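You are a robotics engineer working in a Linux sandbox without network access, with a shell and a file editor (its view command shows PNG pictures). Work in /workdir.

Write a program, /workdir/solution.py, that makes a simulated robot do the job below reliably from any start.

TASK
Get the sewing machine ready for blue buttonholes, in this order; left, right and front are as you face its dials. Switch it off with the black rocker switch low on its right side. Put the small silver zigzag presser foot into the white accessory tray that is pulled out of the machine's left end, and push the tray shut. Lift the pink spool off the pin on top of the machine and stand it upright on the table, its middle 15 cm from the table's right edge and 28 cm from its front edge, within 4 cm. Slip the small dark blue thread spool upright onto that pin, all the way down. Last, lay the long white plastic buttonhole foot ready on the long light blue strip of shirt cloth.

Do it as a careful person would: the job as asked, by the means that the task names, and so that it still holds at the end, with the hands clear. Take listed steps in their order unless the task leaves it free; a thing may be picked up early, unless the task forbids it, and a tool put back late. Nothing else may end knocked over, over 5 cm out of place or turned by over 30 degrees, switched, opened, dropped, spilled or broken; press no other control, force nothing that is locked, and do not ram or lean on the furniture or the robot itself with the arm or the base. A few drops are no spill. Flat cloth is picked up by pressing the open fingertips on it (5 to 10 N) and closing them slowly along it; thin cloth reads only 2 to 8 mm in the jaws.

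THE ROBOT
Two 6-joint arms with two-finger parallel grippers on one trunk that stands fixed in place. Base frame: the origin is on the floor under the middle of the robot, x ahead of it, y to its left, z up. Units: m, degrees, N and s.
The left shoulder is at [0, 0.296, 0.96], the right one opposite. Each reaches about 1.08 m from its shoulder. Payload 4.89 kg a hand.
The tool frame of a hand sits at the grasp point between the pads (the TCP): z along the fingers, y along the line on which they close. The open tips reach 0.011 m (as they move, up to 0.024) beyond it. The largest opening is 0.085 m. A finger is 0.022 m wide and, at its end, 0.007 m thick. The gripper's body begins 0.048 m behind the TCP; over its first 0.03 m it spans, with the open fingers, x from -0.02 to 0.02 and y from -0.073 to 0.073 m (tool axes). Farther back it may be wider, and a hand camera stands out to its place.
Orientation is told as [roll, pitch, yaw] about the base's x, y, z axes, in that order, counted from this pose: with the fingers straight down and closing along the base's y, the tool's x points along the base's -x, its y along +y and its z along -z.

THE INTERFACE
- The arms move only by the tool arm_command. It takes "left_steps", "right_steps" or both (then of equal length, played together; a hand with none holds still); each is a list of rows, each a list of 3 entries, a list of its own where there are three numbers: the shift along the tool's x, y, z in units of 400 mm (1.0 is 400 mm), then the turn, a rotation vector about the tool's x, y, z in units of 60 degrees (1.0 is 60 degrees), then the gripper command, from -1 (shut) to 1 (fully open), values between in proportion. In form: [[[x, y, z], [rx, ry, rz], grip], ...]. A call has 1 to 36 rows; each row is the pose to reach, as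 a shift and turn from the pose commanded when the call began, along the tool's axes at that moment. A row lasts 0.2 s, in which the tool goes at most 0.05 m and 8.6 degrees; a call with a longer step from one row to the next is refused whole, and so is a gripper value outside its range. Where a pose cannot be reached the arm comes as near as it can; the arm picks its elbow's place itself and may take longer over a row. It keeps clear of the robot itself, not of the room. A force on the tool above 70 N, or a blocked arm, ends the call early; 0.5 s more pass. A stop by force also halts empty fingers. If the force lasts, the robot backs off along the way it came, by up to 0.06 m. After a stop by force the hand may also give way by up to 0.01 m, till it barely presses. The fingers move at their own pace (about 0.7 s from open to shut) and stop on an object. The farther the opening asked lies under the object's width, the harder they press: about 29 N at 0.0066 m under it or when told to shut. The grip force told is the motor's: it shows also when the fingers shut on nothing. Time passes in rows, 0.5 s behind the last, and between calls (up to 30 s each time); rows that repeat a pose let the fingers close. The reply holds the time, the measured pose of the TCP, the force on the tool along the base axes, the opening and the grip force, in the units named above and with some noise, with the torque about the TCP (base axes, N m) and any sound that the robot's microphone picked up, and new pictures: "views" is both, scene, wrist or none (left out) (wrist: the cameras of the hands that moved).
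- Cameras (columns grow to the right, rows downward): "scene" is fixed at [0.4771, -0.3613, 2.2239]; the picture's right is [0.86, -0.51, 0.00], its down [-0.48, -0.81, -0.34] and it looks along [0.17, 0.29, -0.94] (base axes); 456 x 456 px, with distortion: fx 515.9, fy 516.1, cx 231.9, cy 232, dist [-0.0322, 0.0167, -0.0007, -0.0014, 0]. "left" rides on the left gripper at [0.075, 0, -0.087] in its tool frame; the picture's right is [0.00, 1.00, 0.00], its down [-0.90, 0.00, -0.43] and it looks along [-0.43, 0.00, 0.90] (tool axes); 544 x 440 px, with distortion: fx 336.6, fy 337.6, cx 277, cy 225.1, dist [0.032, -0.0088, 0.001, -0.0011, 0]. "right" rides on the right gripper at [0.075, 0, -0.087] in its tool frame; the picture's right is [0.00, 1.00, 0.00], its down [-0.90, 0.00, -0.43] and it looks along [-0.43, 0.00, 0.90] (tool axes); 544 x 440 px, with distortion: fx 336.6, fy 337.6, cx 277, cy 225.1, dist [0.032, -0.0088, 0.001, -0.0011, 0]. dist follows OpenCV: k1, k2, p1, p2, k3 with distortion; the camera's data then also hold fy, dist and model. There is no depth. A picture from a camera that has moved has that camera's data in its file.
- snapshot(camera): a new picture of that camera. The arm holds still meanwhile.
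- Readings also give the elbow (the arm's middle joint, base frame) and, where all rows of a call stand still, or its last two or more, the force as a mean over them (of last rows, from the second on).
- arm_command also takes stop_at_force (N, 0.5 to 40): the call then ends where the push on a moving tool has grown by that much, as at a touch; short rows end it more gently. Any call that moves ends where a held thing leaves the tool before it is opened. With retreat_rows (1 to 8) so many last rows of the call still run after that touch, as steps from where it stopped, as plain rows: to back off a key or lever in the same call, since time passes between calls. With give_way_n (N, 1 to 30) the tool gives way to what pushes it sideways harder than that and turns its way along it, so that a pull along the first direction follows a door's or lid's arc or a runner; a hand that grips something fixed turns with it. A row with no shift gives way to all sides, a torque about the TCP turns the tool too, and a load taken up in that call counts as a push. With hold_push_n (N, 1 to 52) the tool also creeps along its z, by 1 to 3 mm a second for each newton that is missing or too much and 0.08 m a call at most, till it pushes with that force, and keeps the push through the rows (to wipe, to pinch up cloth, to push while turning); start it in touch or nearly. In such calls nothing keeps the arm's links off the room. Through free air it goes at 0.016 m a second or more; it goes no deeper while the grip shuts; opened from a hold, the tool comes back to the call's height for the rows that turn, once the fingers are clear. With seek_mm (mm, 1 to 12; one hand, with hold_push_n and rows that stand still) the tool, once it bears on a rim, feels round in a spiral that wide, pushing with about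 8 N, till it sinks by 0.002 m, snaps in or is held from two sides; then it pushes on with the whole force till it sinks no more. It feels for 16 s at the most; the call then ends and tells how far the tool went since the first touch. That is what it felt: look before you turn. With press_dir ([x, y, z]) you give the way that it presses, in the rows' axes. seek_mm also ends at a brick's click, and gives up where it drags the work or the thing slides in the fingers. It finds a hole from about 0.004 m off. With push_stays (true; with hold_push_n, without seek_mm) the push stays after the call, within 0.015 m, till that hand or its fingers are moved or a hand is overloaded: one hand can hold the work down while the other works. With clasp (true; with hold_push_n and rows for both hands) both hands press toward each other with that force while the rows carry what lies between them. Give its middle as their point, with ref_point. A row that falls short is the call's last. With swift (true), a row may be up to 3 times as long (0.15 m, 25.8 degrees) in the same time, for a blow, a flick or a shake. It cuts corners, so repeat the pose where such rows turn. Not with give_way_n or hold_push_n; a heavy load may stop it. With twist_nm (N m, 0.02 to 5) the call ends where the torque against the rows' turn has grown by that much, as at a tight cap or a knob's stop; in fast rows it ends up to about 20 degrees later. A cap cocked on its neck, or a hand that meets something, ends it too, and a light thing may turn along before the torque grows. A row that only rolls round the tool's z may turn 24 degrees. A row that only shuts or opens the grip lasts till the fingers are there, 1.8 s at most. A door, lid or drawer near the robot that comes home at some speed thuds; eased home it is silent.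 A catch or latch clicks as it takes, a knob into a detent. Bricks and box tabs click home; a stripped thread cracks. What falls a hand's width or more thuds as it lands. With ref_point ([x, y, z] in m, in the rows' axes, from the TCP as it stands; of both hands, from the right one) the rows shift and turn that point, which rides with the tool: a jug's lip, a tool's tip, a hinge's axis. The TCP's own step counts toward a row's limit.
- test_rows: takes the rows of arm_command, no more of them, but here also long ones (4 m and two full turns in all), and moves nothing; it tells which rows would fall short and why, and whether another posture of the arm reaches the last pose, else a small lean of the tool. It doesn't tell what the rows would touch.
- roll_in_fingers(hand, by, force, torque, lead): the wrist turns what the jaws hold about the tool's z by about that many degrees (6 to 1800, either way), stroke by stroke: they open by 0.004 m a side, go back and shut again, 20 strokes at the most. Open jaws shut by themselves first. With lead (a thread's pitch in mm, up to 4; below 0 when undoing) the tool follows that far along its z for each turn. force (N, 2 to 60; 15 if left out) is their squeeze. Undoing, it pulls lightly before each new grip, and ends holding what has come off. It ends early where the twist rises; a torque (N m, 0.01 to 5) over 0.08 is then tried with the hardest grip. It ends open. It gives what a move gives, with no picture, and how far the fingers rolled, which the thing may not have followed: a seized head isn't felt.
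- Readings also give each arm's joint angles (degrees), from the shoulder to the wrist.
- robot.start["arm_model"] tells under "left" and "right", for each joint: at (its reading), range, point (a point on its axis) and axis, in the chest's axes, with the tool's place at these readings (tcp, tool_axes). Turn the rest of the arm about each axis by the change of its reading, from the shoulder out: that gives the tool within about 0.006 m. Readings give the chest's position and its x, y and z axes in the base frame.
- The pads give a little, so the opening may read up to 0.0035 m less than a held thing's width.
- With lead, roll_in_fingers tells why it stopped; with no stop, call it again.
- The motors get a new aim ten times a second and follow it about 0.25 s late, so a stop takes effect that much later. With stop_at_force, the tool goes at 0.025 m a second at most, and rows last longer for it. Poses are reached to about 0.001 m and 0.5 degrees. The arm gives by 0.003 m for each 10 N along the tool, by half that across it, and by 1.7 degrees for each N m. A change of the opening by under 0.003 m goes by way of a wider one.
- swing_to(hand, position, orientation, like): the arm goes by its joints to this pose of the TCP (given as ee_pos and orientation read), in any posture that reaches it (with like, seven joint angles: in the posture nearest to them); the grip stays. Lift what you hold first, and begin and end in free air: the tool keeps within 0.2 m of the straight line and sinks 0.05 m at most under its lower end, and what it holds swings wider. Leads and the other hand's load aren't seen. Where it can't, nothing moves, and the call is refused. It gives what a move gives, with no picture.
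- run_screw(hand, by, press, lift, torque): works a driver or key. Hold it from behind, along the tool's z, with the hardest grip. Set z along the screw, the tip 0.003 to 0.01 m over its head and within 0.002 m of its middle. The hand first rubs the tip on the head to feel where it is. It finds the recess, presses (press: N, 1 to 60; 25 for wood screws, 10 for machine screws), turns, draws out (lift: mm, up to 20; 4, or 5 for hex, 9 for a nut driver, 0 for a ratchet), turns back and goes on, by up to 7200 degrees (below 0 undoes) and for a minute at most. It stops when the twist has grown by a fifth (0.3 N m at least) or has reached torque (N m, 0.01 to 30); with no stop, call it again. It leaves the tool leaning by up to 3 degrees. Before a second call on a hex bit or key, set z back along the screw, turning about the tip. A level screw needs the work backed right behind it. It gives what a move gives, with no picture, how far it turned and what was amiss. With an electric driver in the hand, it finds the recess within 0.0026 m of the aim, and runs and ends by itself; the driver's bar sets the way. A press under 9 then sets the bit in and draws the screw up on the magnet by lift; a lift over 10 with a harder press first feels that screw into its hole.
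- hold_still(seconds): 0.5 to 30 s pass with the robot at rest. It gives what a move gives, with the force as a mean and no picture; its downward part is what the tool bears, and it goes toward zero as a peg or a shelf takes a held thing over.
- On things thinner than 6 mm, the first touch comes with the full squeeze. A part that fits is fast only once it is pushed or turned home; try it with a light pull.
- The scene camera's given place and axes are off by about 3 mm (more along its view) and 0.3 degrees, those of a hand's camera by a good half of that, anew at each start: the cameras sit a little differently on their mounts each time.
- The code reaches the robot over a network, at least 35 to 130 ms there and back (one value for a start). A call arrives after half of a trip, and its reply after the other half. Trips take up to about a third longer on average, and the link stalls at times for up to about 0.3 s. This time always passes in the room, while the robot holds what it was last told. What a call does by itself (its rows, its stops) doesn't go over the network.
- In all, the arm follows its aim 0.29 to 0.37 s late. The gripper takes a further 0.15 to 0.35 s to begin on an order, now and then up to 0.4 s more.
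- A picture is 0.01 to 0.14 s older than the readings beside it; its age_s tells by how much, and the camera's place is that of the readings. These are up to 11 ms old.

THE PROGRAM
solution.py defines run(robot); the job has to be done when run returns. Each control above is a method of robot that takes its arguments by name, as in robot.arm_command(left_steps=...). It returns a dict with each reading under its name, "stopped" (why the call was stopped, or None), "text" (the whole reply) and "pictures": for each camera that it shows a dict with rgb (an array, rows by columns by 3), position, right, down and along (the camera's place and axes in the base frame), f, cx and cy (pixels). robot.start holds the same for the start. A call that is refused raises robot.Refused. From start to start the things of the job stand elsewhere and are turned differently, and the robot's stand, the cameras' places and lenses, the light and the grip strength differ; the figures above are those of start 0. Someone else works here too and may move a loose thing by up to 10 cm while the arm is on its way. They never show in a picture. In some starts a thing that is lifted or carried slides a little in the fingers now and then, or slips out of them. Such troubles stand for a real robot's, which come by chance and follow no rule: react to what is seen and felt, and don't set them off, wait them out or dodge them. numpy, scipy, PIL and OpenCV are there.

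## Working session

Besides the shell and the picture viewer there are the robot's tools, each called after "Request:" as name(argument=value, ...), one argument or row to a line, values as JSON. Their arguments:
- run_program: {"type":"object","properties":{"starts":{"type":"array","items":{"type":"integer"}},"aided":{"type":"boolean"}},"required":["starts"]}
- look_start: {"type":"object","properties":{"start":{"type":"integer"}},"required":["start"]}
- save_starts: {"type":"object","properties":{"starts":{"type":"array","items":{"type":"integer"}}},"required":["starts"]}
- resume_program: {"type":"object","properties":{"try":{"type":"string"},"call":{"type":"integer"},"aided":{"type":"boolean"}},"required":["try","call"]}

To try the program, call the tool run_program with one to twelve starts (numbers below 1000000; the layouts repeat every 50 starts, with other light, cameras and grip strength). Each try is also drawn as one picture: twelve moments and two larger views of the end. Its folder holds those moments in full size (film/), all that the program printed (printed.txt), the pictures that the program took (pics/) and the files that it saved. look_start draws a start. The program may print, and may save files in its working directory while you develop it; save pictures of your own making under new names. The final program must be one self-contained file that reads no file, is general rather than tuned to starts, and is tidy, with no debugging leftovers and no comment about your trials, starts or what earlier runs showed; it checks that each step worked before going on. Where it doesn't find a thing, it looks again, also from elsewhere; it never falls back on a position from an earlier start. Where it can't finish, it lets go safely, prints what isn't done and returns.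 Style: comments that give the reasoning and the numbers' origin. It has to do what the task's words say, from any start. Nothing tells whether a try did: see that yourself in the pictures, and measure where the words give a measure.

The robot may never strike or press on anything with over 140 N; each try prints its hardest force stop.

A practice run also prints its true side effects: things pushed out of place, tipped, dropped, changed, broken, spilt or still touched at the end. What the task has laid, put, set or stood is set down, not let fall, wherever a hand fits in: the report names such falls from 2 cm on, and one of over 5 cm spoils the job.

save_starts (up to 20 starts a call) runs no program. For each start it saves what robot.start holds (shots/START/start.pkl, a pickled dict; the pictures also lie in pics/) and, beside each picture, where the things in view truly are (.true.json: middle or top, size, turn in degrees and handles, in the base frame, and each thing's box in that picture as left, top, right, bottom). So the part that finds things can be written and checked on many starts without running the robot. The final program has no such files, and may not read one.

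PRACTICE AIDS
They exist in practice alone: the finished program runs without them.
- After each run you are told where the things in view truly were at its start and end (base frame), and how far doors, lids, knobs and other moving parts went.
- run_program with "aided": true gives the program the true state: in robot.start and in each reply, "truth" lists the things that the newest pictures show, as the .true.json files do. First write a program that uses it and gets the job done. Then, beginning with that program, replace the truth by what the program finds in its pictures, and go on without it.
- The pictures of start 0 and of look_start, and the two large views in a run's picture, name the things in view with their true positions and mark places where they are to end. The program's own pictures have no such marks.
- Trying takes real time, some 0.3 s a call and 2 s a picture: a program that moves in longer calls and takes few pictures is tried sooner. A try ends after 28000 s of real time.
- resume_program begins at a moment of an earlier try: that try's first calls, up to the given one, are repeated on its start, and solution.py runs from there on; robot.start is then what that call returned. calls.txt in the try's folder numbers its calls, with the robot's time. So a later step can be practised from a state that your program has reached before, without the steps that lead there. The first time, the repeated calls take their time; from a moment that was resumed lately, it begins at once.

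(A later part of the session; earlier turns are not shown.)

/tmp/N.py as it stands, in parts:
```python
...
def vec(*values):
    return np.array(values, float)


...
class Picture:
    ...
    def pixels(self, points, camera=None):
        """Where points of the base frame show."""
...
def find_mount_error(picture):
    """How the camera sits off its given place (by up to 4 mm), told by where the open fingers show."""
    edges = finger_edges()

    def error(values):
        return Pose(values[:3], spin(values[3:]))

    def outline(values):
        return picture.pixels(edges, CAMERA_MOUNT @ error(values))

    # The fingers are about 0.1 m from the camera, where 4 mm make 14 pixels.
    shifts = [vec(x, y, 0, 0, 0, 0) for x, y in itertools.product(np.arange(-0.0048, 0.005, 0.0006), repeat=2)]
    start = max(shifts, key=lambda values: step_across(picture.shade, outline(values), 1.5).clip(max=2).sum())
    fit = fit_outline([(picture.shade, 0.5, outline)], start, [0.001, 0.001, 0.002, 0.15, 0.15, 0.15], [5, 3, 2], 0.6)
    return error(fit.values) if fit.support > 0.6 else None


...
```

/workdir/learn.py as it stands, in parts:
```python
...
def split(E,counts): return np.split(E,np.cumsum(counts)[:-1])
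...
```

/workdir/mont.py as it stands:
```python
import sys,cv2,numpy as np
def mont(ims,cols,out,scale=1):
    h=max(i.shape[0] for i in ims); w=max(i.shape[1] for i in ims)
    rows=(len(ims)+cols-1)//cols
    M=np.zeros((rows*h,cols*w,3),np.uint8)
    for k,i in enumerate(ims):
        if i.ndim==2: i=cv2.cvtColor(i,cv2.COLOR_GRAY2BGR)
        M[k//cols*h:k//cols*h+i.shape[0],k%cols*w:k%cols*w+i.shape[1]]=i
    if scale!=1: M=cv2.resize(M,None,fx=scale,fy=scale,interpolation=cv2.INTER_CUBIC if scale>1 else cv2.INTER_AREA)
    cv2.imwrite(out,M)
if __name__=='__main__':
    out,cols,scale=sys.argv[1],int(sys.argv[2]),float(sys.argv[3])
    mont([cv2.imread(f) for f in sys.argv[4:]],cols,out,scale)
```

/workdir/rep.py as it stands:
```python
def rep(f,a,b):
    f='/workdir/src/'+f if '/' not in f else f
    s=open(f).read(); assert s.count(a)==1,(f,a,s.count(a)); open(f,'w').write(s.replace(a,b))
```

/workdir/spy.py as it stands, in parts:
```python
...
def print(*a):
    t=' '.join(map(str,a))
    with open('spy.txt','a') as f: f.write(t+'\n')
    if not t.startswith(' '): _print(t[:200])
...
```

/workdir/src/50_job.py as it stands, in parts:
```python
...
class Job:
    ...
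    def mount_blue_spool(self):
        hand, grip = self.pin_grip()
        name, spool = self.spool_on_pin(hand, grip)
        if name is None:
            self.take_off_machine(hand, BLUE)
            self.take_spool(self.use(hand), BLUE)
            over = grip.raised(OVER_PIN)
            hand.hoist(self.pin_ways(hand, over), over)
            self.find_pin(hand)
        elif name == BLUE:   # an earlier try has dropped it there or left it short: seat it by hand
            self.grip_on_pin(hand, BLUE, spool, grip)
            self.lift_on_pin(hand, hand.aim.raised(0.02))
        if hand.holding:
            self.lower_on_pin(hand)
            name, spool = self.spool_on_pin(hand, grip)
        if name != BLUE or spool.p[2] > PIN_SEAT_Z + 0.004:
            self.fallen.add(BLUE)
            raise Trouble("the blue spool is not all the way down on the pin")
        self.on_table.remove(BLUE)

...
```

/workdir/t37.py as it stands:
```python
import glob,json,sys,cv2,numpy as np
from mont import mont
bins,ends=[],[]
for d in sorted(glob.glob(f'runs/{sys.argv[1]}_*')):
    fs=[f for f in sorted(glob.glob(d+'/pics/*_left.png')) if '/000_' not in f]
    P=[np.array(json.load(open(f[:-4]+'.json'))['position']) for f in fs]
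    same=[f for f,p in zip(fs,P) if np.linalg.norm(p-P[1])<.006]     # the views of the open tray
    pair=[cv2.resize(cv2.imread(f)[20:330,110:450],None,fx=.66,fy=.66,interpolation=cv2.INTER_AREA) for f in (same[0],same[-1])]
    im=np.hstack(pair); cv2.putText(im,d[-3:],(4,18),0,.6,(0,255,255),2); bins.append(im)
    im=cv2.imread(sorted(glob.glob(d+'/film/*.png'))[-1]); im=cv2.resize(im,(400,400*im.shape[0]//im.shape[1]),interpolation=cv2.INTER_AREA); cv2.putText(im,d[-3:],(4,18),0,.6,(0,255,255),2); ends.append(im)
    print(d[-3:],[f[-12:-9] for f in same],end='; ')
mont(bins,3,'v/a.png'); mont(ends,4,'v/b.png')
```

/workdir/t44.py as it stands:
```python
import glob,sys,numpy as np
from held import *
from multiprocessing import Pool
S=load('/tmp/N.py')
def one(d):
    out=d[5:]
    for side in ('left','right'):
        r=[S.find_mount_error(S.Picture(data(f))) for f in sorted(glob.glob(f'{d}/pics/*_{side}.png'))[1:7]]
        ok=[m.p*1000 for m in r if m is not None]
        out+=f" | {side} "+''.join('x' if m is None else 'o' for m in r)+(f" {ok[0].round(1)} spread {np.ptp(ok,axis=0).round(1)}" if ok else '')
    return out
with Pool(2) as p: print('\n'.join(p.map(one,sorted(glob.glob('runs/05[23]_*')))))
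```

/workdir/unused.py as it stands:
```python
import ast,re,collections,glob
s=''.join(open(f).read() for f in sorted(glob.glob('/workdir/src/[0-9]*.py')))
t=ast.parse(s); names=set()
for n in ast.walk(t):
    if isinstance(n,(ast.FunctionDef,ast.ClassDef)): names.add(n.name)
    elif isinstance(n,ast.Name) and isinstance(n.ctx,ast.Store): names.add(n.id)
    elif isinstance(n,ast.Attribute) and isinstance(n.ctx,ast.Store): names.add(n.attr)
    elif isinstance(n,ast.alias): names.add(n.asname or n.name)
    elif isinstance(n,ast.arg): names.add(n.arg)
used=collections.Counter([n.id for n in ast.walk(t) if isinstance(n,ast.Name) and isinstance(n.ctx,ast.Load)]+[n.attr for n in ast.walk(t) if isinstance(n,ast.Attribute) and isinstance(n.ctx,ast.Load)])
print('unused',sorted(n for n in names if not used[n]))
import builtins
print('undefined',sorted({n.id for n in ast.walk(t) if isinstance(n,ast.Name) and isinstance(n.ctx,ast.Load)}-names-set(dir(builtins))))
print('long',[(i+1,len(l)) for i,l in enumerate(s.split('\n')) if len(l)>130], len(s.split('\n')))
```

```bash
cd /workdir; cp /tmp/N.py /tmp/S.py; python3 - <<'E'
from rep import rep
rep('src/40_machine.py','''    # The fingers are about 0.1 m from the camera, where 4 mm make 14 pixels.
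    shifts = [vec(x, y, 0, 0, 0, 0) for x, y in itertools.product(np.arange(-0.0048, 0.005, 0.0006), repeat=2)]
''','''    # The fingers are about 0.1 m from the camera, where 4 mm make 14 pixels across the view and 6 along it.
    across, along = np.arange(-0.0048, 0.005, 0.0006), np.arange(-0.006, 0.0061, 0.0015)
    shifts = [vec(*shift, 0, 0, 0) for shift in itertools.product(across, across, along)]
''')
E
cat src/[0-9]*.py > /tmp/N.py; time python3 t44.py
```

```text
052_start202 | left oxooox [ 0.6 -0.1 -0.6] spread [0.3 0.2 0. ] | right oooooo [ 0.1 -0.6  0.7] spread [0.2 0.2 0.4]
052_start222 | left oooooo [-0.9 -0.2 -0.4] spread [0.3 0.2 0.2] | right oooooo [-0.1 -1.3 -4.3] spread [0.2 0.2 0.1]
052_start226 | left oooooo [-1.1  0.9 -0.7] spread [0.5 0.3 0. ] | right oooooo [ 0.2  0.2 -0.3] spread [0.3 0.2 0.2]
052_start227 | left oooooo [ 1.3 -1.5  3.5] spread [0.1 0.1 0.1] | right oooooo [ 1.9 -0.3 -0.2] spread [0.3 0.2 0.2]
052_start239 | left oooooo [-0.8  0.6 -2. ] spread [0.4 0.1 0.1] | right oooooo [ 0.7  0.5 -2.5] spread [0.2 0.1 0.5]
052_start242 | left oooooo [-0.8 -0.6 -1. ] spread [0.3 0.4 0.7] | right oooooo [ 1.1 -1.4  0.3] spread [0.2 0.3 0.4]
052_start259 | left oooooo [-0.6  0.  -2.4] spread [0.5 0.2 0.1] | right oooooo [-1.2  1.8 -3.2] spread [0.3 0.2 0.2]
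053_start190 | left oxoooo [ 0.   1.  -2.4] spread [0.2 0.5 0.2] | right oooooo [ 0.  -1.   1.3] spread [0.2 0.4 0.3]
053_start191 | left oxoooo [ 0.   0.9 -0.8] spread [0.6 0.2 0.5] | right ooxooo [-1.  -0.1 -0.6] spread [0.1 0.2 0.2]
053_start192 | left oxoooo [0.2 0.6 4.1] spread [0.2 0.1 0.1] | right oooooo [1.2 0.8 3. ] spread [0.3 0.2 0.3]
053_start193 | left oooooo [ 0.4 -0.4  1.8] spread [0.4 0.4 0.1] | right oooooo [-2.1  0.6  2.7] spread [0.1 0.2 0.2]
053_start194 | left oxooxo [ 0.7  0.  -1.2] spread [0.7 0.7 0.1] | right oooooo [-0.1  1.6  1.7] spread [0.1 0.2 0.2]
053_start195 | left oooooo [-0.4  0.9 -0.1] spread [0.4 0.2 0.1] | right oooooo [ 1.5  0.7 -0.6] spread [0.1 0.2 0.4]
053_start196 | left oooooo [-0.4 -2.2 -1. ] spread [0.7 0.3 0.4] | right oooooo [ 1.4 -1.8  0.2] spread [0.2 0.3 0.3]
053_start197 | left oooooo [-1.2  1.8 -0.3] spread [0.3 0.2 0.1] | right oooooo [-0.6  2.   1.6] spread [0.2 0.1 0.1]
053_start198 | left oooooo [ 1.8  0.6 -0.9] spread [0.3 0.2 0. ] | right oooooo [-0.9  0.2 -0.8] spread [0.3 0.3 0. ]
053_start199 | left oooooo [-0.9  0.2 -2.5] spread [0.5 0.2 0.5] | right oooooo [ 0.5 -0.6 -2.3] spread [0.2 0.1 0.1]
053_start201 | left oooooo [-1.8 -0.7 -1.7] spread [0.7 0.3 0.6] | right oooooo [-0.9 -0.1 -1.4] spread [0.2 0.4 0.2]
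053_start203 | left ooooxo [0.7 0.4 1.5] spread [0.5 0.2 0.6] | right oooooo [ 1.6  1.1 -0.6] spread [0.3 0.3 0.4]
real	0m32.653s
user	1m1.144s
sys	0m0.417s
```

```bash
cd /workdir; python3 - <<'E'
from rep import rep
rep('src/50_job.py','# an earlier try has dropped it there or left it short: seat it by hand','# it has slipped onto the pin or has stuck partway: seat it by hand')
E
cat src/[0-9]*.py > solution.py; cp solution.py final_1510.py; md5sum solution.py; python3 unused.py | tail -3; grep -n "open(\|pickle\|truth\|Spy\|print(" solution.py; grep -n -i "trial\|earlier\| run \|runs\|start [0-9]" solution.py
```

```text
6d6f63ebbd6c7964ee0c5595c782961b  solution.py
unused ['_', '__call__', '__matmul__', 'run']
undefined ['trouble']
long [] 2258
2223:                print(f"Trouble: {trouble}.")
2250:        print(f"Stopped: {trouble}. Not done: {'; '.join(what for _, what in steps)}.")
2252:        print("All steps are done.")
2257:            print(f"A hand is not clear: {trouble}.")
274:        def misses(trial):
275:            return np.concatenate([np.sum((outline(start + trial * spread)[:, 0] - place) * normal, axis=1)[seen]
279:        steps = least_squares(lambda trial: np.r_[misses(trial), 0.3 * trial], steps,
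```

Request:
run_program(
  starts=[240,292,204,205,206,207,208,210,211,212,213,214],
)

```text
start 240: the program ran to its end; ended at 312 s after 173 calls; force stops 0; side effects: none; picture: runs/057_start240/film.png
truly, at the start (base frame, m): power switch middle [0.824, -0.099, 0.818], turned to 12.0 degrees (shut -12.0, open 12.0); zigzag presser foot middle [0.698, 0.167, 0.763], turned 50.0 degrees; accessory tray top [0.829, 0.262, 0.782], turned -90.0 degrees; accessory tray middle [0.821, 0.304, 0.812], slid to 0.1 (shut 0.0, open 0.1); thread spool middle [0.87, -0.026, 1.081], turned -59.0 degrees; table right end top [0.685, 0.09, 0.76], turned -90.0 degrees; thread spool middle [0.602, -0.006, 0.787], turned 68.0 degrees; spool pin top [0.87, -0.026, 1.054], turned -90.0 degrees; white buttonhole foot middle [0.639, 0.116, 0.764], turned 80.0 degrees; shirt placket strip middle [0.432, 0.115, 0.761]
truly, at the end (base frame, m): power switch middle [0.824, -0.099, 0.818], turned to -12.0 degrees (shut -12.0, open 12.0); accessory tray middle [0.821, 0.204, 0.812], slid to 0.0 (shut 0.0, open 0.1); thread spool middle [0.65, 0.049, 0.787], turned -54.0 degrees; table right end top [0.685, 0.09, 0.76], turned -90.0 degrees; thread spool middle [0.87, -0.025, 1.081], turned 2.0 degrees; spool pin top [0.87, -0.026, 1.054], turned -90.0 degrees; white buttonhole foot middle [0.431, 0.102, 0.765], turned -4.0 degrees; shirt placket strip middle [0.432, 0.115, 0.761]
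truly, parts that move: power switch turns from -12 (shut) to 12 (open) degrees: 12 at the start, -12 to 12 on the way, -12 at the end; accessory tray slides from 0 (shut) to 100 (open) mm: 100 at the start, -0 to 100 on the way, 0 at the end; winder spindle turns from 0 (shut) to 360 (open) degrees: -0 at the start, -0 to -0 on the way, 0 at the end; bobbin winder slides from 0 (shut) to 10 (open) mm: 0 at the start, 0 to 0 on the way, 0 at the end; stitch dial turns from -100 (shut) to 100 (open) degrees: -60 at the start, -60 to -60 on the way, -60 at the end; thread tension dial turns from -50 (shut) to 50 (open) degrees: -0 at the start, -0 to -0 on the way, -0 at the end; hand wheel turns from 0 (shut) to 360 (open) degrees: 0 at the start, 0 to 0 on the way, -0 at the end; stitch length dial turns from -90 (shut) to 90 (open) degrees: 45 at the start, 45 to 45 on the way, 45 at the end
All steps are done.

start 292: the program ran to its end; ended at 392 s after 214 calls; force stops 0; side effects: none; picture: runs/057_start292/film.png
truly, at the start (base frame, m): power switch middle [0.824, -0.149, 0.818], turned to 12.0 degrees (shut -12.0, open 12.0); zigzag presser foot middle [0.74, 0.124, 0.763], turned 130.0 degrees; accessory tray top [0.829, 0.212, 0.782], turned -90.0 degrees; accessory tray middle [0.821, 0.254, 0.812], slid to 0.1 (shut 0.0, open 0.1); thread spool middle [0.87, -0.076, 1.081], turned -59.0 degrees; table right end top [0.685, 0.04, 0.76], turned -90.0 degrees; thread spool middle [0.565, -0.049, 0.787], turned -112.0 degrees; spool pin top [0.87, -0.076, 1.054], turned -90.0 degrees; white buttonhole foot middle [0.611, 0.082, 0.764], turned 76.0 degrees; shirt placket strip middle [0.432, 0.065, 0.761]
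truly, at the end (base frame, m): power switch middle [0.824, -0.149, 0.818], turned to -12.0 degrees (shut -12.0, open 12.0); accessory tray middle [0.821, 0.154, 0.812], slid to 0.0 (shut 0.0, open 0.1); thread spool middle [0.634, 0.002, 0.787], turned -60.0 degrees; table right end top [0.685, 0.04, 0.76], turned -90.0 degrees; thread spool middle [0.871, -0.076, 1.081], turned 177.0 degrees; white buttonhole foot middle [0.43, 0.054, 0.765], turned -4.0 degrees; shirt placket strip middle [0.432, 0.065, 0.761]
truly, parts that move: power switch turns from -12 (shut) to 12 (open) degrees: 12 at the start, -12 to 12 on the way, -12 at the end; accessory tray slides from 0 (shut) to 100 (open) mm: 100 at the start, -0 to 100 on the way, 0 at the end; winder spindle turns from 0 (shut) to 360 (open) degrees: -0 at the start, -0 to -0 on the way, -0 at the end; bobbin winder slides from 0 (shut) to 10 (open) mm: 0 at the start, 0 to 0 on the way, 0 at the end; stitch dial turns from -100 (shut) to 100 (open) degrees: -60 at the start, -60 to -60 on the way, -60 at the end; thread tension dial turns from -50 (shut) to 50 (open) degrees: -0 at the start, -0 to -0 on the way, 0 at the end; hand wheel turns from 0 (shut) to 360 (open) degrees: 0 at the start, 0 to 0 on the way, -0 at the end; stitch length dial turns from -90 (shut) to 90 (open) degrees: 45 at the start, 45 to 45 on the way, 45 at the end
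Trouble: the fingers missed the buttonhole foot.
All steps are done.

start 204: the program ran to its end; ended at 664 s after 380 calls; force stops 0; side effects: none; picture: runs/057_start204/film.png
truly, at the start (base frame, m): power switch middle [0.774, -0.099, 0.818], turned to 12.0 degrees (shut -12.0, open 12.0); zigzag presser foot middle [0.469, 0.261, 0.763], turned 127.0 degrees; accessory tray top [0.779, 0.262, 0.782], turned -90.0 degrees; accessory tray middle [0.771, 0.304, 0.812], slid to 0.1 (shut 0.0, open 0.1); thread spool middle [0.82, -0.026, 1.081], turned -59.0 degrees; table right end top [0.635, 0.09, 0.76], turned -90.0 degrees; thread spool middle [0.535, 0.048, 0.787], turned -60.0 degrees; spool pin top [0.82, -0.026, 1.054], turned -90.0 degrees; white buttonhole foot middle [0.61, 0.138, 0.764], turned 129.0 degrees; shirt placket strip middle [0.382, 0.115, 0.761]; stitch dial middle [0.731, -0.046, 1.0], turned to -60.0 degrees (shut -100.0, open 100.0); winder spindle middle [0.776, -0.056, 1.06], turned to -0.0 degrees (shut 0.0, open 360.0); bobbin winder middle [0.776, -0.049, 1.056], slid to 0.0 (shut 0.0, open 0.01)
truly, at the end (base frame, m): power switch middle [0.774, -0.099, 0.818], turned to -12.0 degrees (shut -12.0, open 12.0); accessory tray middle [0.771, 0.204, 0.812], slid to 0.0 (shut 0.0, open 0.1); thread spool middle [0.604, 0.039, 0.787], turned -24.0 degrees; table right end top [0.635, 0.09, 0.76], turned -90.0 degrees; thread spool middle [0.82, -0.025, 1.081], turned 50.0 degrees; spool pin top [0.82, -0.026, 1.054], turned -90.0 degrees; white buttonhole foot middle [0.385, 0.125, 0.765], turned 176.0 degrees; shirt placket strip middle [0.382, 0.115, 0.761]
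truly, parts that move: power switch turns from -12 (shut) to 12 (open) degrees: 12 at the start, -12 to 12 on the way, -12 at the end; accessory tray slides from 0 (shut) to 100 (open) mm: 100 at the start, -0 to 100 on the way, 0 at the end; stitch dial turns from -100 (shut) to 100 (open) degrees: -60 at the start, -60 to -60 on the way, -60 at the end; winder spindle turns from 0 (shut) to 360 (open) degrees: -0 at the start, -0 to -0 on the way, -0 at the end; bobbin winder slides from 0 (shut) to 10 (open) mm: 0 at the start, 0 to 0 on the way, 0 at the end; thread tension dial turns from -50 (shut) to 50 (open) degrees: -0 at the start, -0 to -0 on the way, -0 at the end; reverse key slides from 0 (shut) to 3 (open) mm: -0 at the start, -0 to -0 on the way, -0 at the end; hand wheel turns from 0 (shut) to 360 (open) degrees: 0 at the start, 0 to 0 on the way, 0 at the end
Trouble: the zigzag foot slipped out of the fingers.
Trouble: the zigzag foot slipped out of the fingers.
Trouble: the fingers missed the zigzag foot.
Trouble: the blue spool is not to be made out in the fingers.
All steps are done.

start 205: the program ran to its end; ended at 454 s after 260 calls; force stops 0; side effects: none; picture: runs/057_start205/film.png
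truly, at the start (base frame, m): power switch middle [0.774, -0.049, 0.818], turned to 12.0 degrees (shut -12.0, open 12.0); zigzag presser foot middle [0.646, 0.333, 0.763], turned 159.0 degrees; accessory tray middle [0.771, 0.354, 0.812], slid to 0.1 (shut 0.0, open 0.1); thread spool middle [0.82, 0.024, 1.081], turned -59.0 degrees; table right end top [0.635, 0.14, 0.76], turned -90.0 degrees; thread spool middle [0.515, 0.063, 0.787], turned 41.0 degrees; spool pin top [0.82, 0.024, 1.054], turned -90.0 degrees; white buttonhole foot middle [0.563, 0.222, 0.764], turned 97.0 degrees; shirt placket strip middle [0.382, 0.165, 0.761]; thread tension dial middle [0.734, 0.163, 1.008], turned to -0.0 degrees (shut -50.0, open 50.0); reverse key middle [0.737, 0.225, 0.972], slid to -0.0 (shut 0.0, open 0.003); start and stop key middle [0.737, 0.225, 0.946], slid to -0.0 (shut 0.0, open 0.003)
truly, at the end (base frame, m): power switch middle [0.774, -0.049, 0.818], turned to -12.0 degrees (shut -12.0, open 12.0); accessory tray middle [0.771, 0.254, 0.812], slid to 0.0 (shut 0.0, open 0.1); thread spool middle [0.591, 0.106, 0.787], turned -58.0 degrees; table right end top [0.635, 0.14, 0.76], turned -90.0 degrees; thread spool middle [0.819, 0.024, 1.081], turned -43.0 degrees; spool pin top [0.82, 0.024, 1.054], turned -90.0 degrees; white buttonhole foot middle [0.38, 0.156, 0.765], turned -4.0 degrees; shirt placket strip middle [0.383, 0.164, 0.761]; reverse key middle [0.737, 0.225, 0.972], slid to -0.0 (shut 0.0, open 0.003); thread tension dial middle [0.734, 0.163, 1.008], turned to -0.0 degrees (shut -50.0, open 50.0)
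truly, parts that move: power switch turns from -12 (shut) to 12 (open) degrees: 12 at the start, -12 to 12 on the way, -12 at the end; accessory tray slides from 0 (shut) to 100 (open) mm: 100 at the start, -0 to 100 on the way, 0 at the end; thread tension dial turns from -50 (shut) to 50 (open) degrees: -0 at the start, -0 to -0 on the way, -0 at the end; reverse key slides from 0 (shut) to 3 (open) mm: -0 at the start, -0 to -0 on the way, -0 at the end; start and stop key slides from 0 (shut) to 3 (open) mm: -0 at the start, -0 to -0 on the way, -0 at the end; winder spindle turns from 0 (shut) to 360 (open) degrees: -0 at the start, -0 to -0 on the way, -0 at the end; bobbin winder slides from 0 (shut) to 10 (open) mm: 0 at the start, 0 to 0 on the way, 0 at the end; stitch dial turns from -100 (shut) to 100 (open) degrees: -60 at the start, -60 to -60 on the way, -60 at the end
Trouble: the fingers missed the zigzag foot.
Trouble: the blue spool is not to be made out in the fingers.
All steps are done.

start 206: the program ran to its end; ended at 337 s after 190 calls; force stops 0; side effects: none; picture: runs/057_start206/film.png
truly, at the start (base frame, m): power switch middle [0.724, -0.099, 0.818], turned to 12.0 degrees (shut -12.0, open 12.0); zigzag presser foot middle [0.48, 0.175, 0.763], turned 61.0 degrees; accessory tray top [0.729, 0.262, 0.782], turned -90.0 degrees; accessory tray middle [0.721, 0.304, 0.812], slid to 0.1 (shut 0.0, open 0.1); thread spool middle [0.77, -0.026, 1.081], turned -59.0 degrees; table right end top [0.585, 0.09, 0.76], turned -90.0 degrees; thread spool middle [0.444, 0.013, 0.787], turned 25.0 degrees; spool pin top [0.77, -0.026, 1.054], turned -90.0 degrees; white buttonhole foot middle [0.51, 0.114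, 0.764], turned 106.0 degrees; shirt placket strip middle [0.332, 0.115, 0.761]; reverse key middle [0.687, 0.175, 0.972], slid to -0.0 (shut 0.0, open 0.003); thread tension dial middle [0.684, 0.113, 1.008], turned to -0.0 degrees (shut -50.0, open 50.0); winder spindle middle [0.726, -0.056, 1.06], turned to -0.0 degrees (shut 0.0, open 360.0); start and stop key middle [0.687, 0.175, 0.946], slid to -0.0 (shut 0.0, open 0.003); bobbin winder middle [0.726, -0.049, 1.056], slid to 0.0 (shut 0.0, open 0.01); stitch dial middle [0.681, -0.046, 1.0], turned to -60.0 degrees (shut -100.0, open 100.0)
truly, at the end (base frame, m): power switch middle [0.724, -0.099, 0.818], turned to -12.0 degrees (shut -12.0, open 12.0); accessory tray middle [0.721, 0.204, 0.812], slid to 0.0 (shut 0.0, open 0.1); thread spool middle [0.542, 0.048, 0.787], turned -55.0 degrees; table right end top [0.585, 0.09, 0.76], turned -90.0 degrees; thread spool middle [0.77, -0.026, 1.081], turned -51.0 degrees; spool pin top [0.77, -0.026, 1.054], turned -90.0 degrees; white buttonhole foot middle [0.335, 0.125, 0.765], turned 176.0 degrees; shirt placket strip middle [0.332, 0.115, 0.761]; thread tension dial middle [0.684, 0.113, 1.008], turned to -0.0 degrees (shut -50.0, open 50.0)
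truly, parts that move: power switch turns from -12 (shut) to 12 (open) degrees: 12 at the start, -12 to 12 on the way, -12 at the end; accessory tray slides from 0 (shut) to 100 (open) mm: 100 at the start, -0 to 100 on the way, 0 at the end; reverse key slides from 0 (shut) to 3 (open) mm: -0 at the start, -0 to -0 on the way, -0 at the end; thread tension dial turns from -50 (shut) to 50 (open) degrees: -0 at the start, -0 to -0 on the way, -0 at the end; winder spindle turns from 0 (shut) to 360 (open) degrees: -0 at the start, -0 to -0 on the way, -0 at the end; start and stop key slides from 0 (shut) to 3 (open) mm: -0 at the start, -0 to -0 on the way, -0 at the end; bobbin winder slides from 0 (shut) to 10 (open) mm: 0 at the start, 0 to 0 on the way, 0 at the end; stitch dial turns from -100 (shut) to 100 (open) degrees: -60 at the start, -60 to -60 on the way, -60 at the end
Trouble: the buttonhole foot slipped out of the fingers.
All steps are done.

start 207: the program ran to its end; ended at 325 s after 180 calls; force stops 0; side effects: none; picture: runs/057_start207/film.png
truly, at the start (base frame, m): power switch middle [0.824, -0.099, 0.818], turned to 12.0 degrees (shut -12.0, open 12.0); zigzag presser foot middle [0.656, 0.227, 0.763], turned 4.0 degrees; accessory tray top [0.829, 0.262, 0.782], turned -90.0 degrees; accessory tray middle [0.821, 0.304, 0.812], slid to 0.1 (shut 0.0, open 0.1); thread spool middle [0.87, -0.026, 1.081], turned -59.0 degrees; table right end top [0.685, 0.09, 0.76], turned -90.0 degrees; thread spool middle [0.663, -0.01, 0.787], turned -163.0 degrees; spool pin top [0.87, -0.026, 1.054], turned -90.0 degrees; white buttonhole foot middle [0.634, 0.146, 0.764], turned -139.0 degrees; shirt placket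 strip middle [0.432, 0.115, 0.761]; thread tension dial middle [0.784, 0.113, 1.008], turned to -0.0 degrees (shut -50.0, open 50.0)
truly, at the end (base frame, m): accessory tray middle [0.821, 0.204, 0.812], slid to 0.0 (shut 0.0, open 0.1); thread spool middle [0.62, 0.05, 0.787], turned -66.0 degrees; table right end top [0.685, 0.09, 0.76], turned -90.0 degrees; thread spool middle [0.87, -0.026, 1.081], turned 148.0 degrees; white buttonhole foot middle [0.437, 0.123, 0.765], turned 176.0 degrees; shirt placket strip middle [0.432, 0.115, 0.761]
truly, parts that move: power switch turns from -12 (shut) to 12 (open) degrees: 12 at the start, -12 to 12 on the way, -12 at the end; accessory tray slides from 0 (shut) to 100 (open) mm: 100 at the start, -0 to 100 on the way, 0 at the end; thread tension dial turns from -50 (shut) to 50 (open) degrees: -0 at the start, -0 to -0 on the way, -0 at the end; winder spindle turns from 0 (shut) to 360 (open) degrees: -0 at the start, -0 to -0 on the way, -0 at the end; bobbin winder slides from 0 (shut) to 10 (open) mm: 0 at the start, 0 to 0 on the way, 0 at the end; stitch dial turns from -100 (shut) to 100 (open) degrees: -60 at the start, -60 to -60 on the way, -60 at the end; hand wheel turns from 0 (shut) to 360 (open) degrees: 0 at the start, 0 to 0 on the way, 0 at the end; stitch length dial turns from -90 (shut) to 90 (open) degrees: 45 at the start, 45 to 45 on the way, 45 at the end
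All steps are done.

start 208: the program ran to its end; ended at 306 s after 175 calls; force stops 0; side effects: none; picture: runs/057_start208/film.png
truly, at the start (base frame, m): power switch middle [0.824, -0.099, 0.818], turned to 12.0 degrees (shut -12.0, open 12.0); zigzag presser foot middle [0.555, 0.188, 0.763], turned 15.0 degrees; accessory tray top [0.829, 0.262, 0.782], turned -90.0 degrees; accessory tray middle [0.821, 0.304, 0.812], slid to 0.1 (shut 0.0, open 0.1); thread spool middle [0.87, -0.026, 1.081], turned -59.0 degrees; table right end top [0.685, 0.09, 0.76], turned -90.0 degrees; thread spool middle [0.535, 0.007, 0.787], turned -3.0 degrees; spool pin top [0.87, -0.026, 1.054], turned -90.0 degrees; white buttonhole foot middle [0.673, 0.155, 0.764], turned -171.0 degrees; shirt placket strip middle [0.432, 0.115, 0.761]
truly, at the end (base frame, m): power switch middle [0.824, -0.099, 0.818], turned to -12.0 degrees (shut -12.0, open 12.0); accessory tray middle [0.821, 0.204, 0.812], slid to 0.0 (shut 0.0, open 0.1); thread spool middle [0.63, 0.047, 0.787], turned -65.0 degrees; table right end top [0.685, 0.09, 0.76], turned -90.0 degrees; thread spool middle [0.87, -0.026, 1.081], turned -68.0 degrees; white buttonhole foot middle [0.437, 0.121, 0.765], turned 176.0 degrees; shirt placket strip middle [0.433, 0.115, 0.761]
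truly, parts that move: power switch turns from -12 (shut) to 12 (open) degrees: 12 at the start, -12 to 12 on the way, -12 at the end; accessory tray slides from 0 (shut) to 100 (open) mm: 100 at the start, -0 to 100 on the way, 0 at the end; winder spindle turns from 0 (shut) to 360 (open) degrees: -0 at the start, -0 to -0 on the way, -0 at the end; bobbin winder slides from 0 (shut) to 10 (open) mm: 0 at the start, 0 to 0 on the way, 0 at the end; stitch dial turns from -100 (shut) to 100 (open) degrees: -60 at the start, -60 to -60 on the way, -60 at the end; thread tension dial turns from -50 (shut) to 50 (open) degrees: -0 at the start, -0 to -0 on the way, -0 at the end; hand wheel turns from 0 (shut) to 360 (open) degrees: 0 at the start, 0 to 0 on the way, 0 at the end; stitch length dial turns from -90 (shut) to 90 (open) degrees: 45 at the start, 45 to 45 on the way, 45 at the end
All steps are done.

start 210: the program ran to its end; ended at 352 s after 203 calls; force stops 0; side effects: none; picture: runs/057_start210/film.png
truly, at the start (base frame, m): power switch middle [0.724, -0.099, 0.818], turned to 12.0 degrees (shut -12.0, open 12.0); zigzag presser foot middle [0.453, 0.221, 0.763], turned -133.0 degrees; accessory tray top [0.729, 0.262, 0.782], turned -90.0 degrees; accessory tray middle [0.721, 0.304, 0.812], slid to 0.1 (shut 0.0, open 0.1); thread spool middle [0.77, -0.026, 1.081], turned -59.0 degrees; table right end top [0.585, 0.09, 0.76], turned -90.0 degrees; thread spool middle [0.481, 0.031, 0.787], turned 82.0 degrees; spool pin top [0.77, -0.026, 1.054], turned -90.0 degrees; white buttonhole foot middle [0.51, 0.172, 0.764], turned 96.0 degrees; shirt placket strip middle [0.332, 0.115, 0.761]; thread tension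 dial middle [0.684, 0.113, 1.008], turned to -0.0 degrees (shut -50.0, open 50.0); reverse key middle [0.687, 0.175, 0.972], slid to -0.0 (shut 0.0, open 0.003); start and stop key middle [0.687, 0.175, 0.946], slid to -0.0 (shut 0.0, open 0.003); stitch dial middle [0.681, -0.046, 1.0], turned to -60.0 degrees (shut -100.0, open 100.0); winder spindle middle [0.726, -0.056, 1.06], turned to -0.0 degrees (shut 0.0, open 360.0); bobbin winder middle [0.726, -0.049, 1.056], slid to 0.0 (shut 0.0, open 0.01)
truly, at the end (base frame, m): power switch middle [0.724, -0.099, 0.818], turned to -12.0 degrees (shut -12.0, open 12.0); accessory tray middle [0.721, 0.204, 0.812], slid to 0.0 (shut 0.0, open 0.1); thread spool middle [0.556, 0.049, 0.787], turned -4.0 degrees; table right end top [0.585, 0.09, 0.76], turned -90.0 degrees; thread spool middle [0.77, -0.027, 1.081], turned 17.0 degrees; spool pin top [0.77, -0.026, 1.054], turned -90.0 degrees; white buttonhole foot middle [0.33, 0.107, 0.765], turned -4.0 degrees; shirt placket strip middle [0.332, 0.115, 0.761]; thread tension dial middle [0.684, 0.113, 1.008], turned to -0.0 degrees (shut -50.0, open 50.0)
truly, parts that move: power switch turns from -12 (shut) to 12 (open) degrees: 12 at the start, -12 to 12 on the way, -12 at the end; accessory tray slides from 0 (shut) to 100 (open) mm: 100 at the start, -0 to 100 on the way, 0 at the end; thread tension dial turns from -50 (shut) to 50 (open) degrees: -0 at the start, -0 to -0 on the way, -0 at the end; reverse key slides from 0 (shut) to 3 (open) mm: -0 at the start, -0 to -0 on the way, -0 at the end; start and stop key slides from 0 (shut) to 3 (open) mm: -0 at the start, -0 to -0 on the way, -0 at the end; stitch dial turns from -100 (shut) to 100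 (open) degrees: -60 at the start, -60 to -60 on the way, -60 at the end; winder spindle turns from 0 (shut) to 360 (open) degrees: -0 at the start, -0 to -0 on the way, -0 at the end; bobbin winder slides from 0 (shut) to 10 (open) mm: 0 at the start, 0 to 0 on the way, 0 at the end
Trouble: the fingers missed the zigzag foot.
All steps are done.

start 211: the program ran to its end; ended at 320 s after 182 calls; force stops 0; side effects: none; picture: runs/057_start211/film.png
truly, at the start (base frame, m): power switch middle [0.824, -0.199, 0.818], turned to 12.0 degrees (shut -12.0, open 12.0); zigzag presser foot middle [0.618, 0.172, 0.763], turned 39.0 degrees; accessory tray top [0.829, 0.162, 0.782], turned -90.0 degrees; accessory tray middle [0.821, 0.204, 0.812], slid to 0.1 (shut 0.0, open 0.1); thread spool middle [0.87, -0.126, 1.081], turned -59.0 degrees; table right end top [0.685, -0.01, 0.76], turned -90.0 degrees; thread spool middle [0.688, -0.091, 0.787], turned 138.0 degrees; white buttonhole foot middle [0.631, 0.089, 0.764], turned -91.0 degrees; shirt placket strip middle [0.432, 0.015, 0.761]
truly, at the end (base frame, m): power switch middle [0.824, -0.199, 0.818], turned to -12.0 degrees (shut -12.0, open 12.0); accessory tray middle [0.821, 0.104, 0.812], slid to 0.0 (shut 0.0, open 0.1); thread spool middle [0.627, -0.047, 0.787], turned -64.0 degrees; table right end top [0.685, -0.01, 0.76], turned -90.0 degrees; thread spool middle [0.869, -0.126, 1.081], turned 93.0 degrees; white buttonhole foot middle [0.437, 0.023, 0.765], turned 177.0 degrees; shirt placket strip middle [0.433, 0.015, 0.761]
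truly, parts that move: power switch turns from -12 (shut) to 12 (open) degrees: 12 at the start, -12 to 12 on the way, -12 at the end; accessory tray slides from 0 (shut) to 100 (open) mm: 100 at the start, -0 to 100 on the way, 0 at the end; winder spindle turns from 0 (shut) to 360 (open) degrees: -0 at the start, -0 to -0 on the way, -0 at the end; stitch dial turns from -100 (shut) to 100 (open) degrees: -60 at the start, -60 to -60 on the way, -60 at the end; bobbin winder slides from 0 (shut) to 10 (open) mm: 0 at the start, 0 to 0 on the way, 0 at the end; thread tension dial turns from -50 (shut) to 50 (open) degrees: -0 at the start, -0 to -0 on the way, 0 at the end; hand wheel turns from 0 (shut) to 360 (open) degrees: 0 at the start, 0 to 0 on the way, 0 at the end; stitch length dial turns from -90 (shut) to 90 (open) degrees: 45 at the start, 45 to 45 on the way, 45 at the end
All steps are done.

start 212: the program ran to its end; ended at 297 s after 173 calls; force stops 0; side effects: none; picture: runs/057_start212/film.png
truly, at the start (base frame, m): power switch middle [0.724, -0.099, 0.818], turned to 12.0 degrees (shut -12.0, open 12.0); zigzag presser foot middle [0.444, 0.246, 0.763], turned -118.0 degrees; accessory tray top [0.729, 0.262, 0.782], turned -90.0 degrees; accessory tray middle [0.721, 0.304, 0.812], slid to 0.1 (shut 0.0, open 0.1); thread spool middle [0.77, -0.026, 1.081], turned -59.0 degrees; table right end top [0.585, 0.09, 0.76], turned -90.0 degrees; thread spool middle [0.464, 0.017, 0.787], turned -137.0 degrees; spool pin top [0.77, -0.026, 1.054], turned -90.0 degrees; white buttonhole foot middle [0.513, 0.151, 0.764], turned -20.0 degrees; shirt placket strip middle [0.332, 0.115, 0.761]; thread tension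 dial middle [0.684, 0.113, 1.008], turned to -0.0 degrees (shut -50.0, open 50.0); reverse key middle [0.687, 0.175, 0.972], slid to -0.0 (shut 0.0, open 0.003); stitch dial middle [0.681, -0.046, 1.0], turned to -60.0 degrees (shut -100.0, open 100.0); start and stop key middle [0.687, 0.175, 0.946], slid to -0.0 (shut 0.0, open 0.003); winder spindle middle [0.726, -0.056, 1.06], turned to -0.0 degrees (shut 0.0, open 360.0); bobbin winder middle [0.726, -0.049, 1.056], slid to 0.0 (shut 0.0, open 0.01)
truly, at the end (base frame, m): power switch middle [0.724, -0.099, 0.818], turned to -12.0 degrees (shut -12.0, open 12.0); accessory tray middle [0.721, 0.204, 0.812], slid to 0.0 (shut 0.0, open 0.1); thread spool middle [0.548, 0.05, 0.787], turned -55.0 degrees; table right end top [0.585, 0.09, 0.76], turned -90.0 degrees; thread spool middle [0.769, -0.025, 1.081], turned 149.0 degrees; spool pin top [0.77, -0.026, 1.054], turned -90.0 degrees; white buttonhole foot middle [0.33, 0.104, 0.765], turned -4.0 degrees; shirt placket strip middle [0.332, 0.115, 0.761]; start and stop key middle [0.687, 0.175, 0.946], slid to -0.0 (shut 0.0, open 0.003); thread tension dial middle [0.684, 0.113, 1.008], turned to -0.0 degrees (shut -50.0, open 50.0)
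truly, parts that move: power switch turns from -12 (shut) to 12 (open) degrees: 12 at the start, -12 to 12 on the way, -12 at the end; accessory tray slides from 0 (shut) to 100 (open) mm: 100 at the start, -0 to 100 on the way, 0 at the end; thread tension dial turns from -50 (shut) to 50 (open) degrees: -0 at the start, -0 to -0 on the way, -0 at the end; reverse key slides from 0 (shut) to 3 (open) mm: -0 at the start, -0 to -0 on the way, -0 at the end; stitch dial turns from -100 (shut) to 100 (open) degrees: -60 at the start, -60 to -60 on the way, -60 at the end; start and stop key slides from 0 (shut) to 3 (open) mm: -0 at the start, -0 to -0 on the way, -0 at the end; winder spindle turns from 0 (shut) to 360 (open) degrees: -0 at the start, -0 to -0 on the way, -0 at the end; bobbin winder slides from 0 (shut) to 10 (open) mm: 0 at the start, 0 to 0 on the way, 0 at the end
All steps are done.

start 213: the program ran to its end; ended at 324 s after 182 calls; force stops 0; side effects: none; picture: runs/057_start213/film.png
truly, at the start (base frame, m): power switch middle [0.874, -0.049, 0.818], turned to 12.0 degrees (shut -12.0, open 12.0); zigzag presser foot middle [0.791, 0.327, 0.763], turned 93.0 degrees; accessory tray top [0.879, 0.312, 0.782], turned -90.0 degrees; accessory tray middle [0.871, 0.354, 0.812], slid to 0.1 (shut 0.0, open 0.1); thread spool middle [0.92, 0.024, 1.081], turned -59.0 degrees; table right end top [0.735, 0.14, 0.76], turned -90.0 degrees; thread spool middle [0.674, 0.049, 0.787], turned -1.0 degrees; spool pin top [0.92, 0.024, 1.054], turned -90.0 degrees; white buttonhole foot middle [0.667, 0.197, 0.764], turned 141.0 degrees; shirt placket strip middle [0.482, 0.165, 0.761]
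truly, at the end (base frame, m): accessory tray middle [0.871, 0.254, 0.812], slid to 0.0 (shut 0.0, open 0.1); thread spool middle [0.697, 0.121, 0.787], turned -34.0 degrees; table right end top [0.735, 0.14, 0.76], turned -90.0 degrees; thread spool middle [0.919, 0.024, 1.081], turned -64.0 degrees; spool pin top [0.92, 0.024, 1.054], turned -90.0 degrees; white buttonhole foot middle [0.485, 0.173, 0.765], turned 176.0 degrees; shirt placket strip middle [0.482, 0.165, 0.761]
truly, parts that move: power switch turns from -12 (shut) to 12 (open) degrees: 12 at the start, -12 to 12 on the way, -12 at the end; accessory tray slides from 0 (shut) to 100 (open) mm: 100 at the start, -0 to 100 on the way, 0 at the end; winder spindle turns from 0 (shut) to 360 (open) degrees: -0 at the start, -0 to -0 on the way, -0 at the end; bobbin winder slides from 0 (shut) to 10 (open) mm: 0 at the start, 0 to 0 on the way, 0 at the end; stitch dial turns from -100 (shut) to 100 (open) degrees: -60 at the start, -60 to -60 on the way, -60 at the end; thread tension dial turns from -50 (shut) to 50 (open) degrees: -0 at the start, -0 to -0 on the way, -0 at the end; hand wheel turns from 0 (shut) to 360 (open) degrees: 0 at the start, 0 to 0 on the way, 0 at the end; stitch length dial turns from -90 (shut) to 90 (open) degrees: 45 at the start, 45 to 45 on the way, 45 at the end
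All steps are done.

start 214: the program ran to its end; ended at 444 s after 255 calls; force stops 0; side effects: none; picture: runs/057_start214/film.png
truly, at the start (base frame, m): power switch middle [0.724, -0.099, 0.818], turned to 12.0 degrees (shut -12.0, open 12.0); zigzag presser foot middle [0.557, 0.272, 0.763], turned 92.0 degrees; accessory tray top [0.729, 0.262, 0.782], turned -90.0 degrees; accessory tray middle [0.721, 0.304, 0.812], slid to 0.1 (shut 0.0, open 0.1); thread spool middle [0.77, -0.026, 1.081], turned -59.0 degrees; table right end top [0.585, 0.09, 0.76], turned -90.0 degrees; thread spool middle [0.457, 0.009, 0.787], turned -62.0 degrees; spool pin top [0.77, -0.026, 1.054], turned -90.0 degrees; white buttonhole foot middle [0.611, 0.175, 0.764], turned 94.0 degrees; shirt placket strip middle [0.332, 0.115, 0.761]; stitch dial middle [0.681, -0.046, 1.0], turned to -60.0 degrees (shut -100.0, open 100.0); winder spindle middle [0.726, -0.056, 1.06], turned to -0.0 degrees (shut 0.0, open 360.0); bobbin winder middle [0.726, -0.049, 1.056], slid to 0.0 (shut 0.0, open 0.01); thread tension dial middle [0.684, 0.113, 1.008], turned to -0.0 degrees (shut -50.0, open 50.0)
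truly, at the end (base frame, m): power switch middle [0.724, -0.099, 0.818], turned to -12.0 degrees (shut -12.0, open 12.0); accessory tray middle [0.721, 0.204, 0.812], slid to 0.0 (shut 0.0, open 0.1); thread spool middle [0.534, 0.052, 0.787], turned -55.0 degrees; table right end top [0.585, 0.09, 0.76], turned -90.0 degrees; thread spool middle [0.77, -0.027, 1.081], turned -39.0 degrees; white buttonhole foot middle [0.335, 0.124, 0.765], turned 176.0 degrees; shirt placket strip middle [0.332, 0.115, 0.761]; thread tension dial middle [0.684, 0.113, 1.008], turned to -0.0 degrees (shut -50.0, open 50.0)
truly, parts that move: power switch turns from -12 (shut) to 12 (open) degrees: 12 at the start, -12 to 12 on the way, -12 at the end; accessory tray slides from 0 (shut) to 100 (open) mm: 100 at the start, -0 to 100 on the way, 0 at the end; stitch dial turns from -100 (shut) to 100 (open) degrees: -60 at the start, -60 to -60 on the way, -60 at the end; winder spindle turns from 0 (shut) to 360 (open) degrees: -0 at the start, -0 to -0 on the way, 0 at the end; bobbin winder slides from 0 (shut) to 10 (open) mm: 0 at the start, 0 to 0 on the way, 0 at the end; thread tension dial turns from -50 (shut) to 50 (open) degrees: -0 at the start, -0 to -0 on the way, -0 at the end; reverse key slides from 0 (shut) to 3 (open) mm: -0 at the start, -0 to -0 on the way, -0 at the end; start and stop key slides from 0 (shut) to 3 (open) mm: -0 at the start, -0 to -0 on the way, -0 at the end
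Trouble: the blue spool slipped out of the fingers.
All steps are done.
```

```bash
cd /workdir; python3 t37.py 057; echo; python3 - <<'E'
import numpy as np
R={240:((.87,-.026),(.65,.049)),292:((.87,-.076),(.634,.002)),204:((.82,-.026),(.604,.039)),205:((.82,.024),(.591,.106)),206:((.77,-.026),(.542,.048)),207:((.87,-.026),(.62,.05)),208:((.87,-.026),(.63,.047)),210:((.77,-.026),(.556,.049)),211:((.87,-.126),(.627,-.047)),212:((.77,-.026),(.548,.05)),213:((.92,.024),(.697,.121)),214:((.77,-.026),(.534,.052))}
print({k:round(1000*np.linalg.norm(np.array(b)-a-np.array([-.235,.076]))) for k,(a,b) in R.items()})
import cv2,glob
from mont import mont
for n in (204,205):
    print(n,[f.split('/')[-1][:5] for f in sorted(glob.glob(f'runs/057_start{n}/pics/*t.png'))])
E
```

```text
204 ['045', '068', '093', '132', '163']; 205 ['045', '064', '137']; 206 ['043', '076']; 207 ['044', '078']; 208 ['042', '078']; 210 ['045', '070', '111']; 211 ['044', '079']; 212 ['042', '076']; 213 ['043', '080']; 214 ['043', '076']; 240 ['042', '077']; 292 ['043', '103']; 
{240: 15, 292: 2, 204: 22, 205: 8, 206: 7, 207: 15, 208: 6, 210: 21, 211: 9, 212: 13, 213: 24, 214: 2}
204 ['000_l', '000_r', '003_l', '007_r', '013_r', '016_r', '022_r', '028_r', '039_r', '045_l', '049_l', '053_l', '068_l', '072_l', '075_l', '093_l', '096_l', '100_l', '114_l', '118_l', '132_l', '136_l', '139_l', '163_l', '177_l', '184_r', '188_r', '200_r', '206_r', '211_r', '213_r', '216_r', '219_r', '224_r', '235_r', '237_r', '241_r', '243_r', '251_r', '254_r', '257_r', '260_r', '264_r', '267_r', '270_r', '274_r', '277_r', '281_r', '284_r', '287_r', '295_r', '297_r', '301_r', '304_r', '308_r', '311_r', '314_r', '317_r', '321_r', '324_r', '328_r', '331_r', '334_r', '339_l', '342_l', '353_l', '360_l', '365_r', '369_r', '380_r',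 '390_r', '396_l', '399_l', '402_l', '419_l', '422_l', '427_r']
205 ['000_l', '000_r', '003_l', '007_r', '013_r', '016_r', '022_r', '028_r', '038_r', '045_l', '048_l', '052_l', '064_l', '068_l', '072_l', '086_l', '090_l', '105_l', '110_l', '137_l', '151_l', '158_r', '163_r', '174_r', '180_r', '185_r', '187_r', '190_r', '193_r', '198_r', '209_r', '211_r', '215_r', '222_r', '226_r', '228_r', '232_r', '235_r', '239_r', '250_r', '261_r', '266_l', '269_l', '273_l', '290_l', '293_l', '300_r']
```

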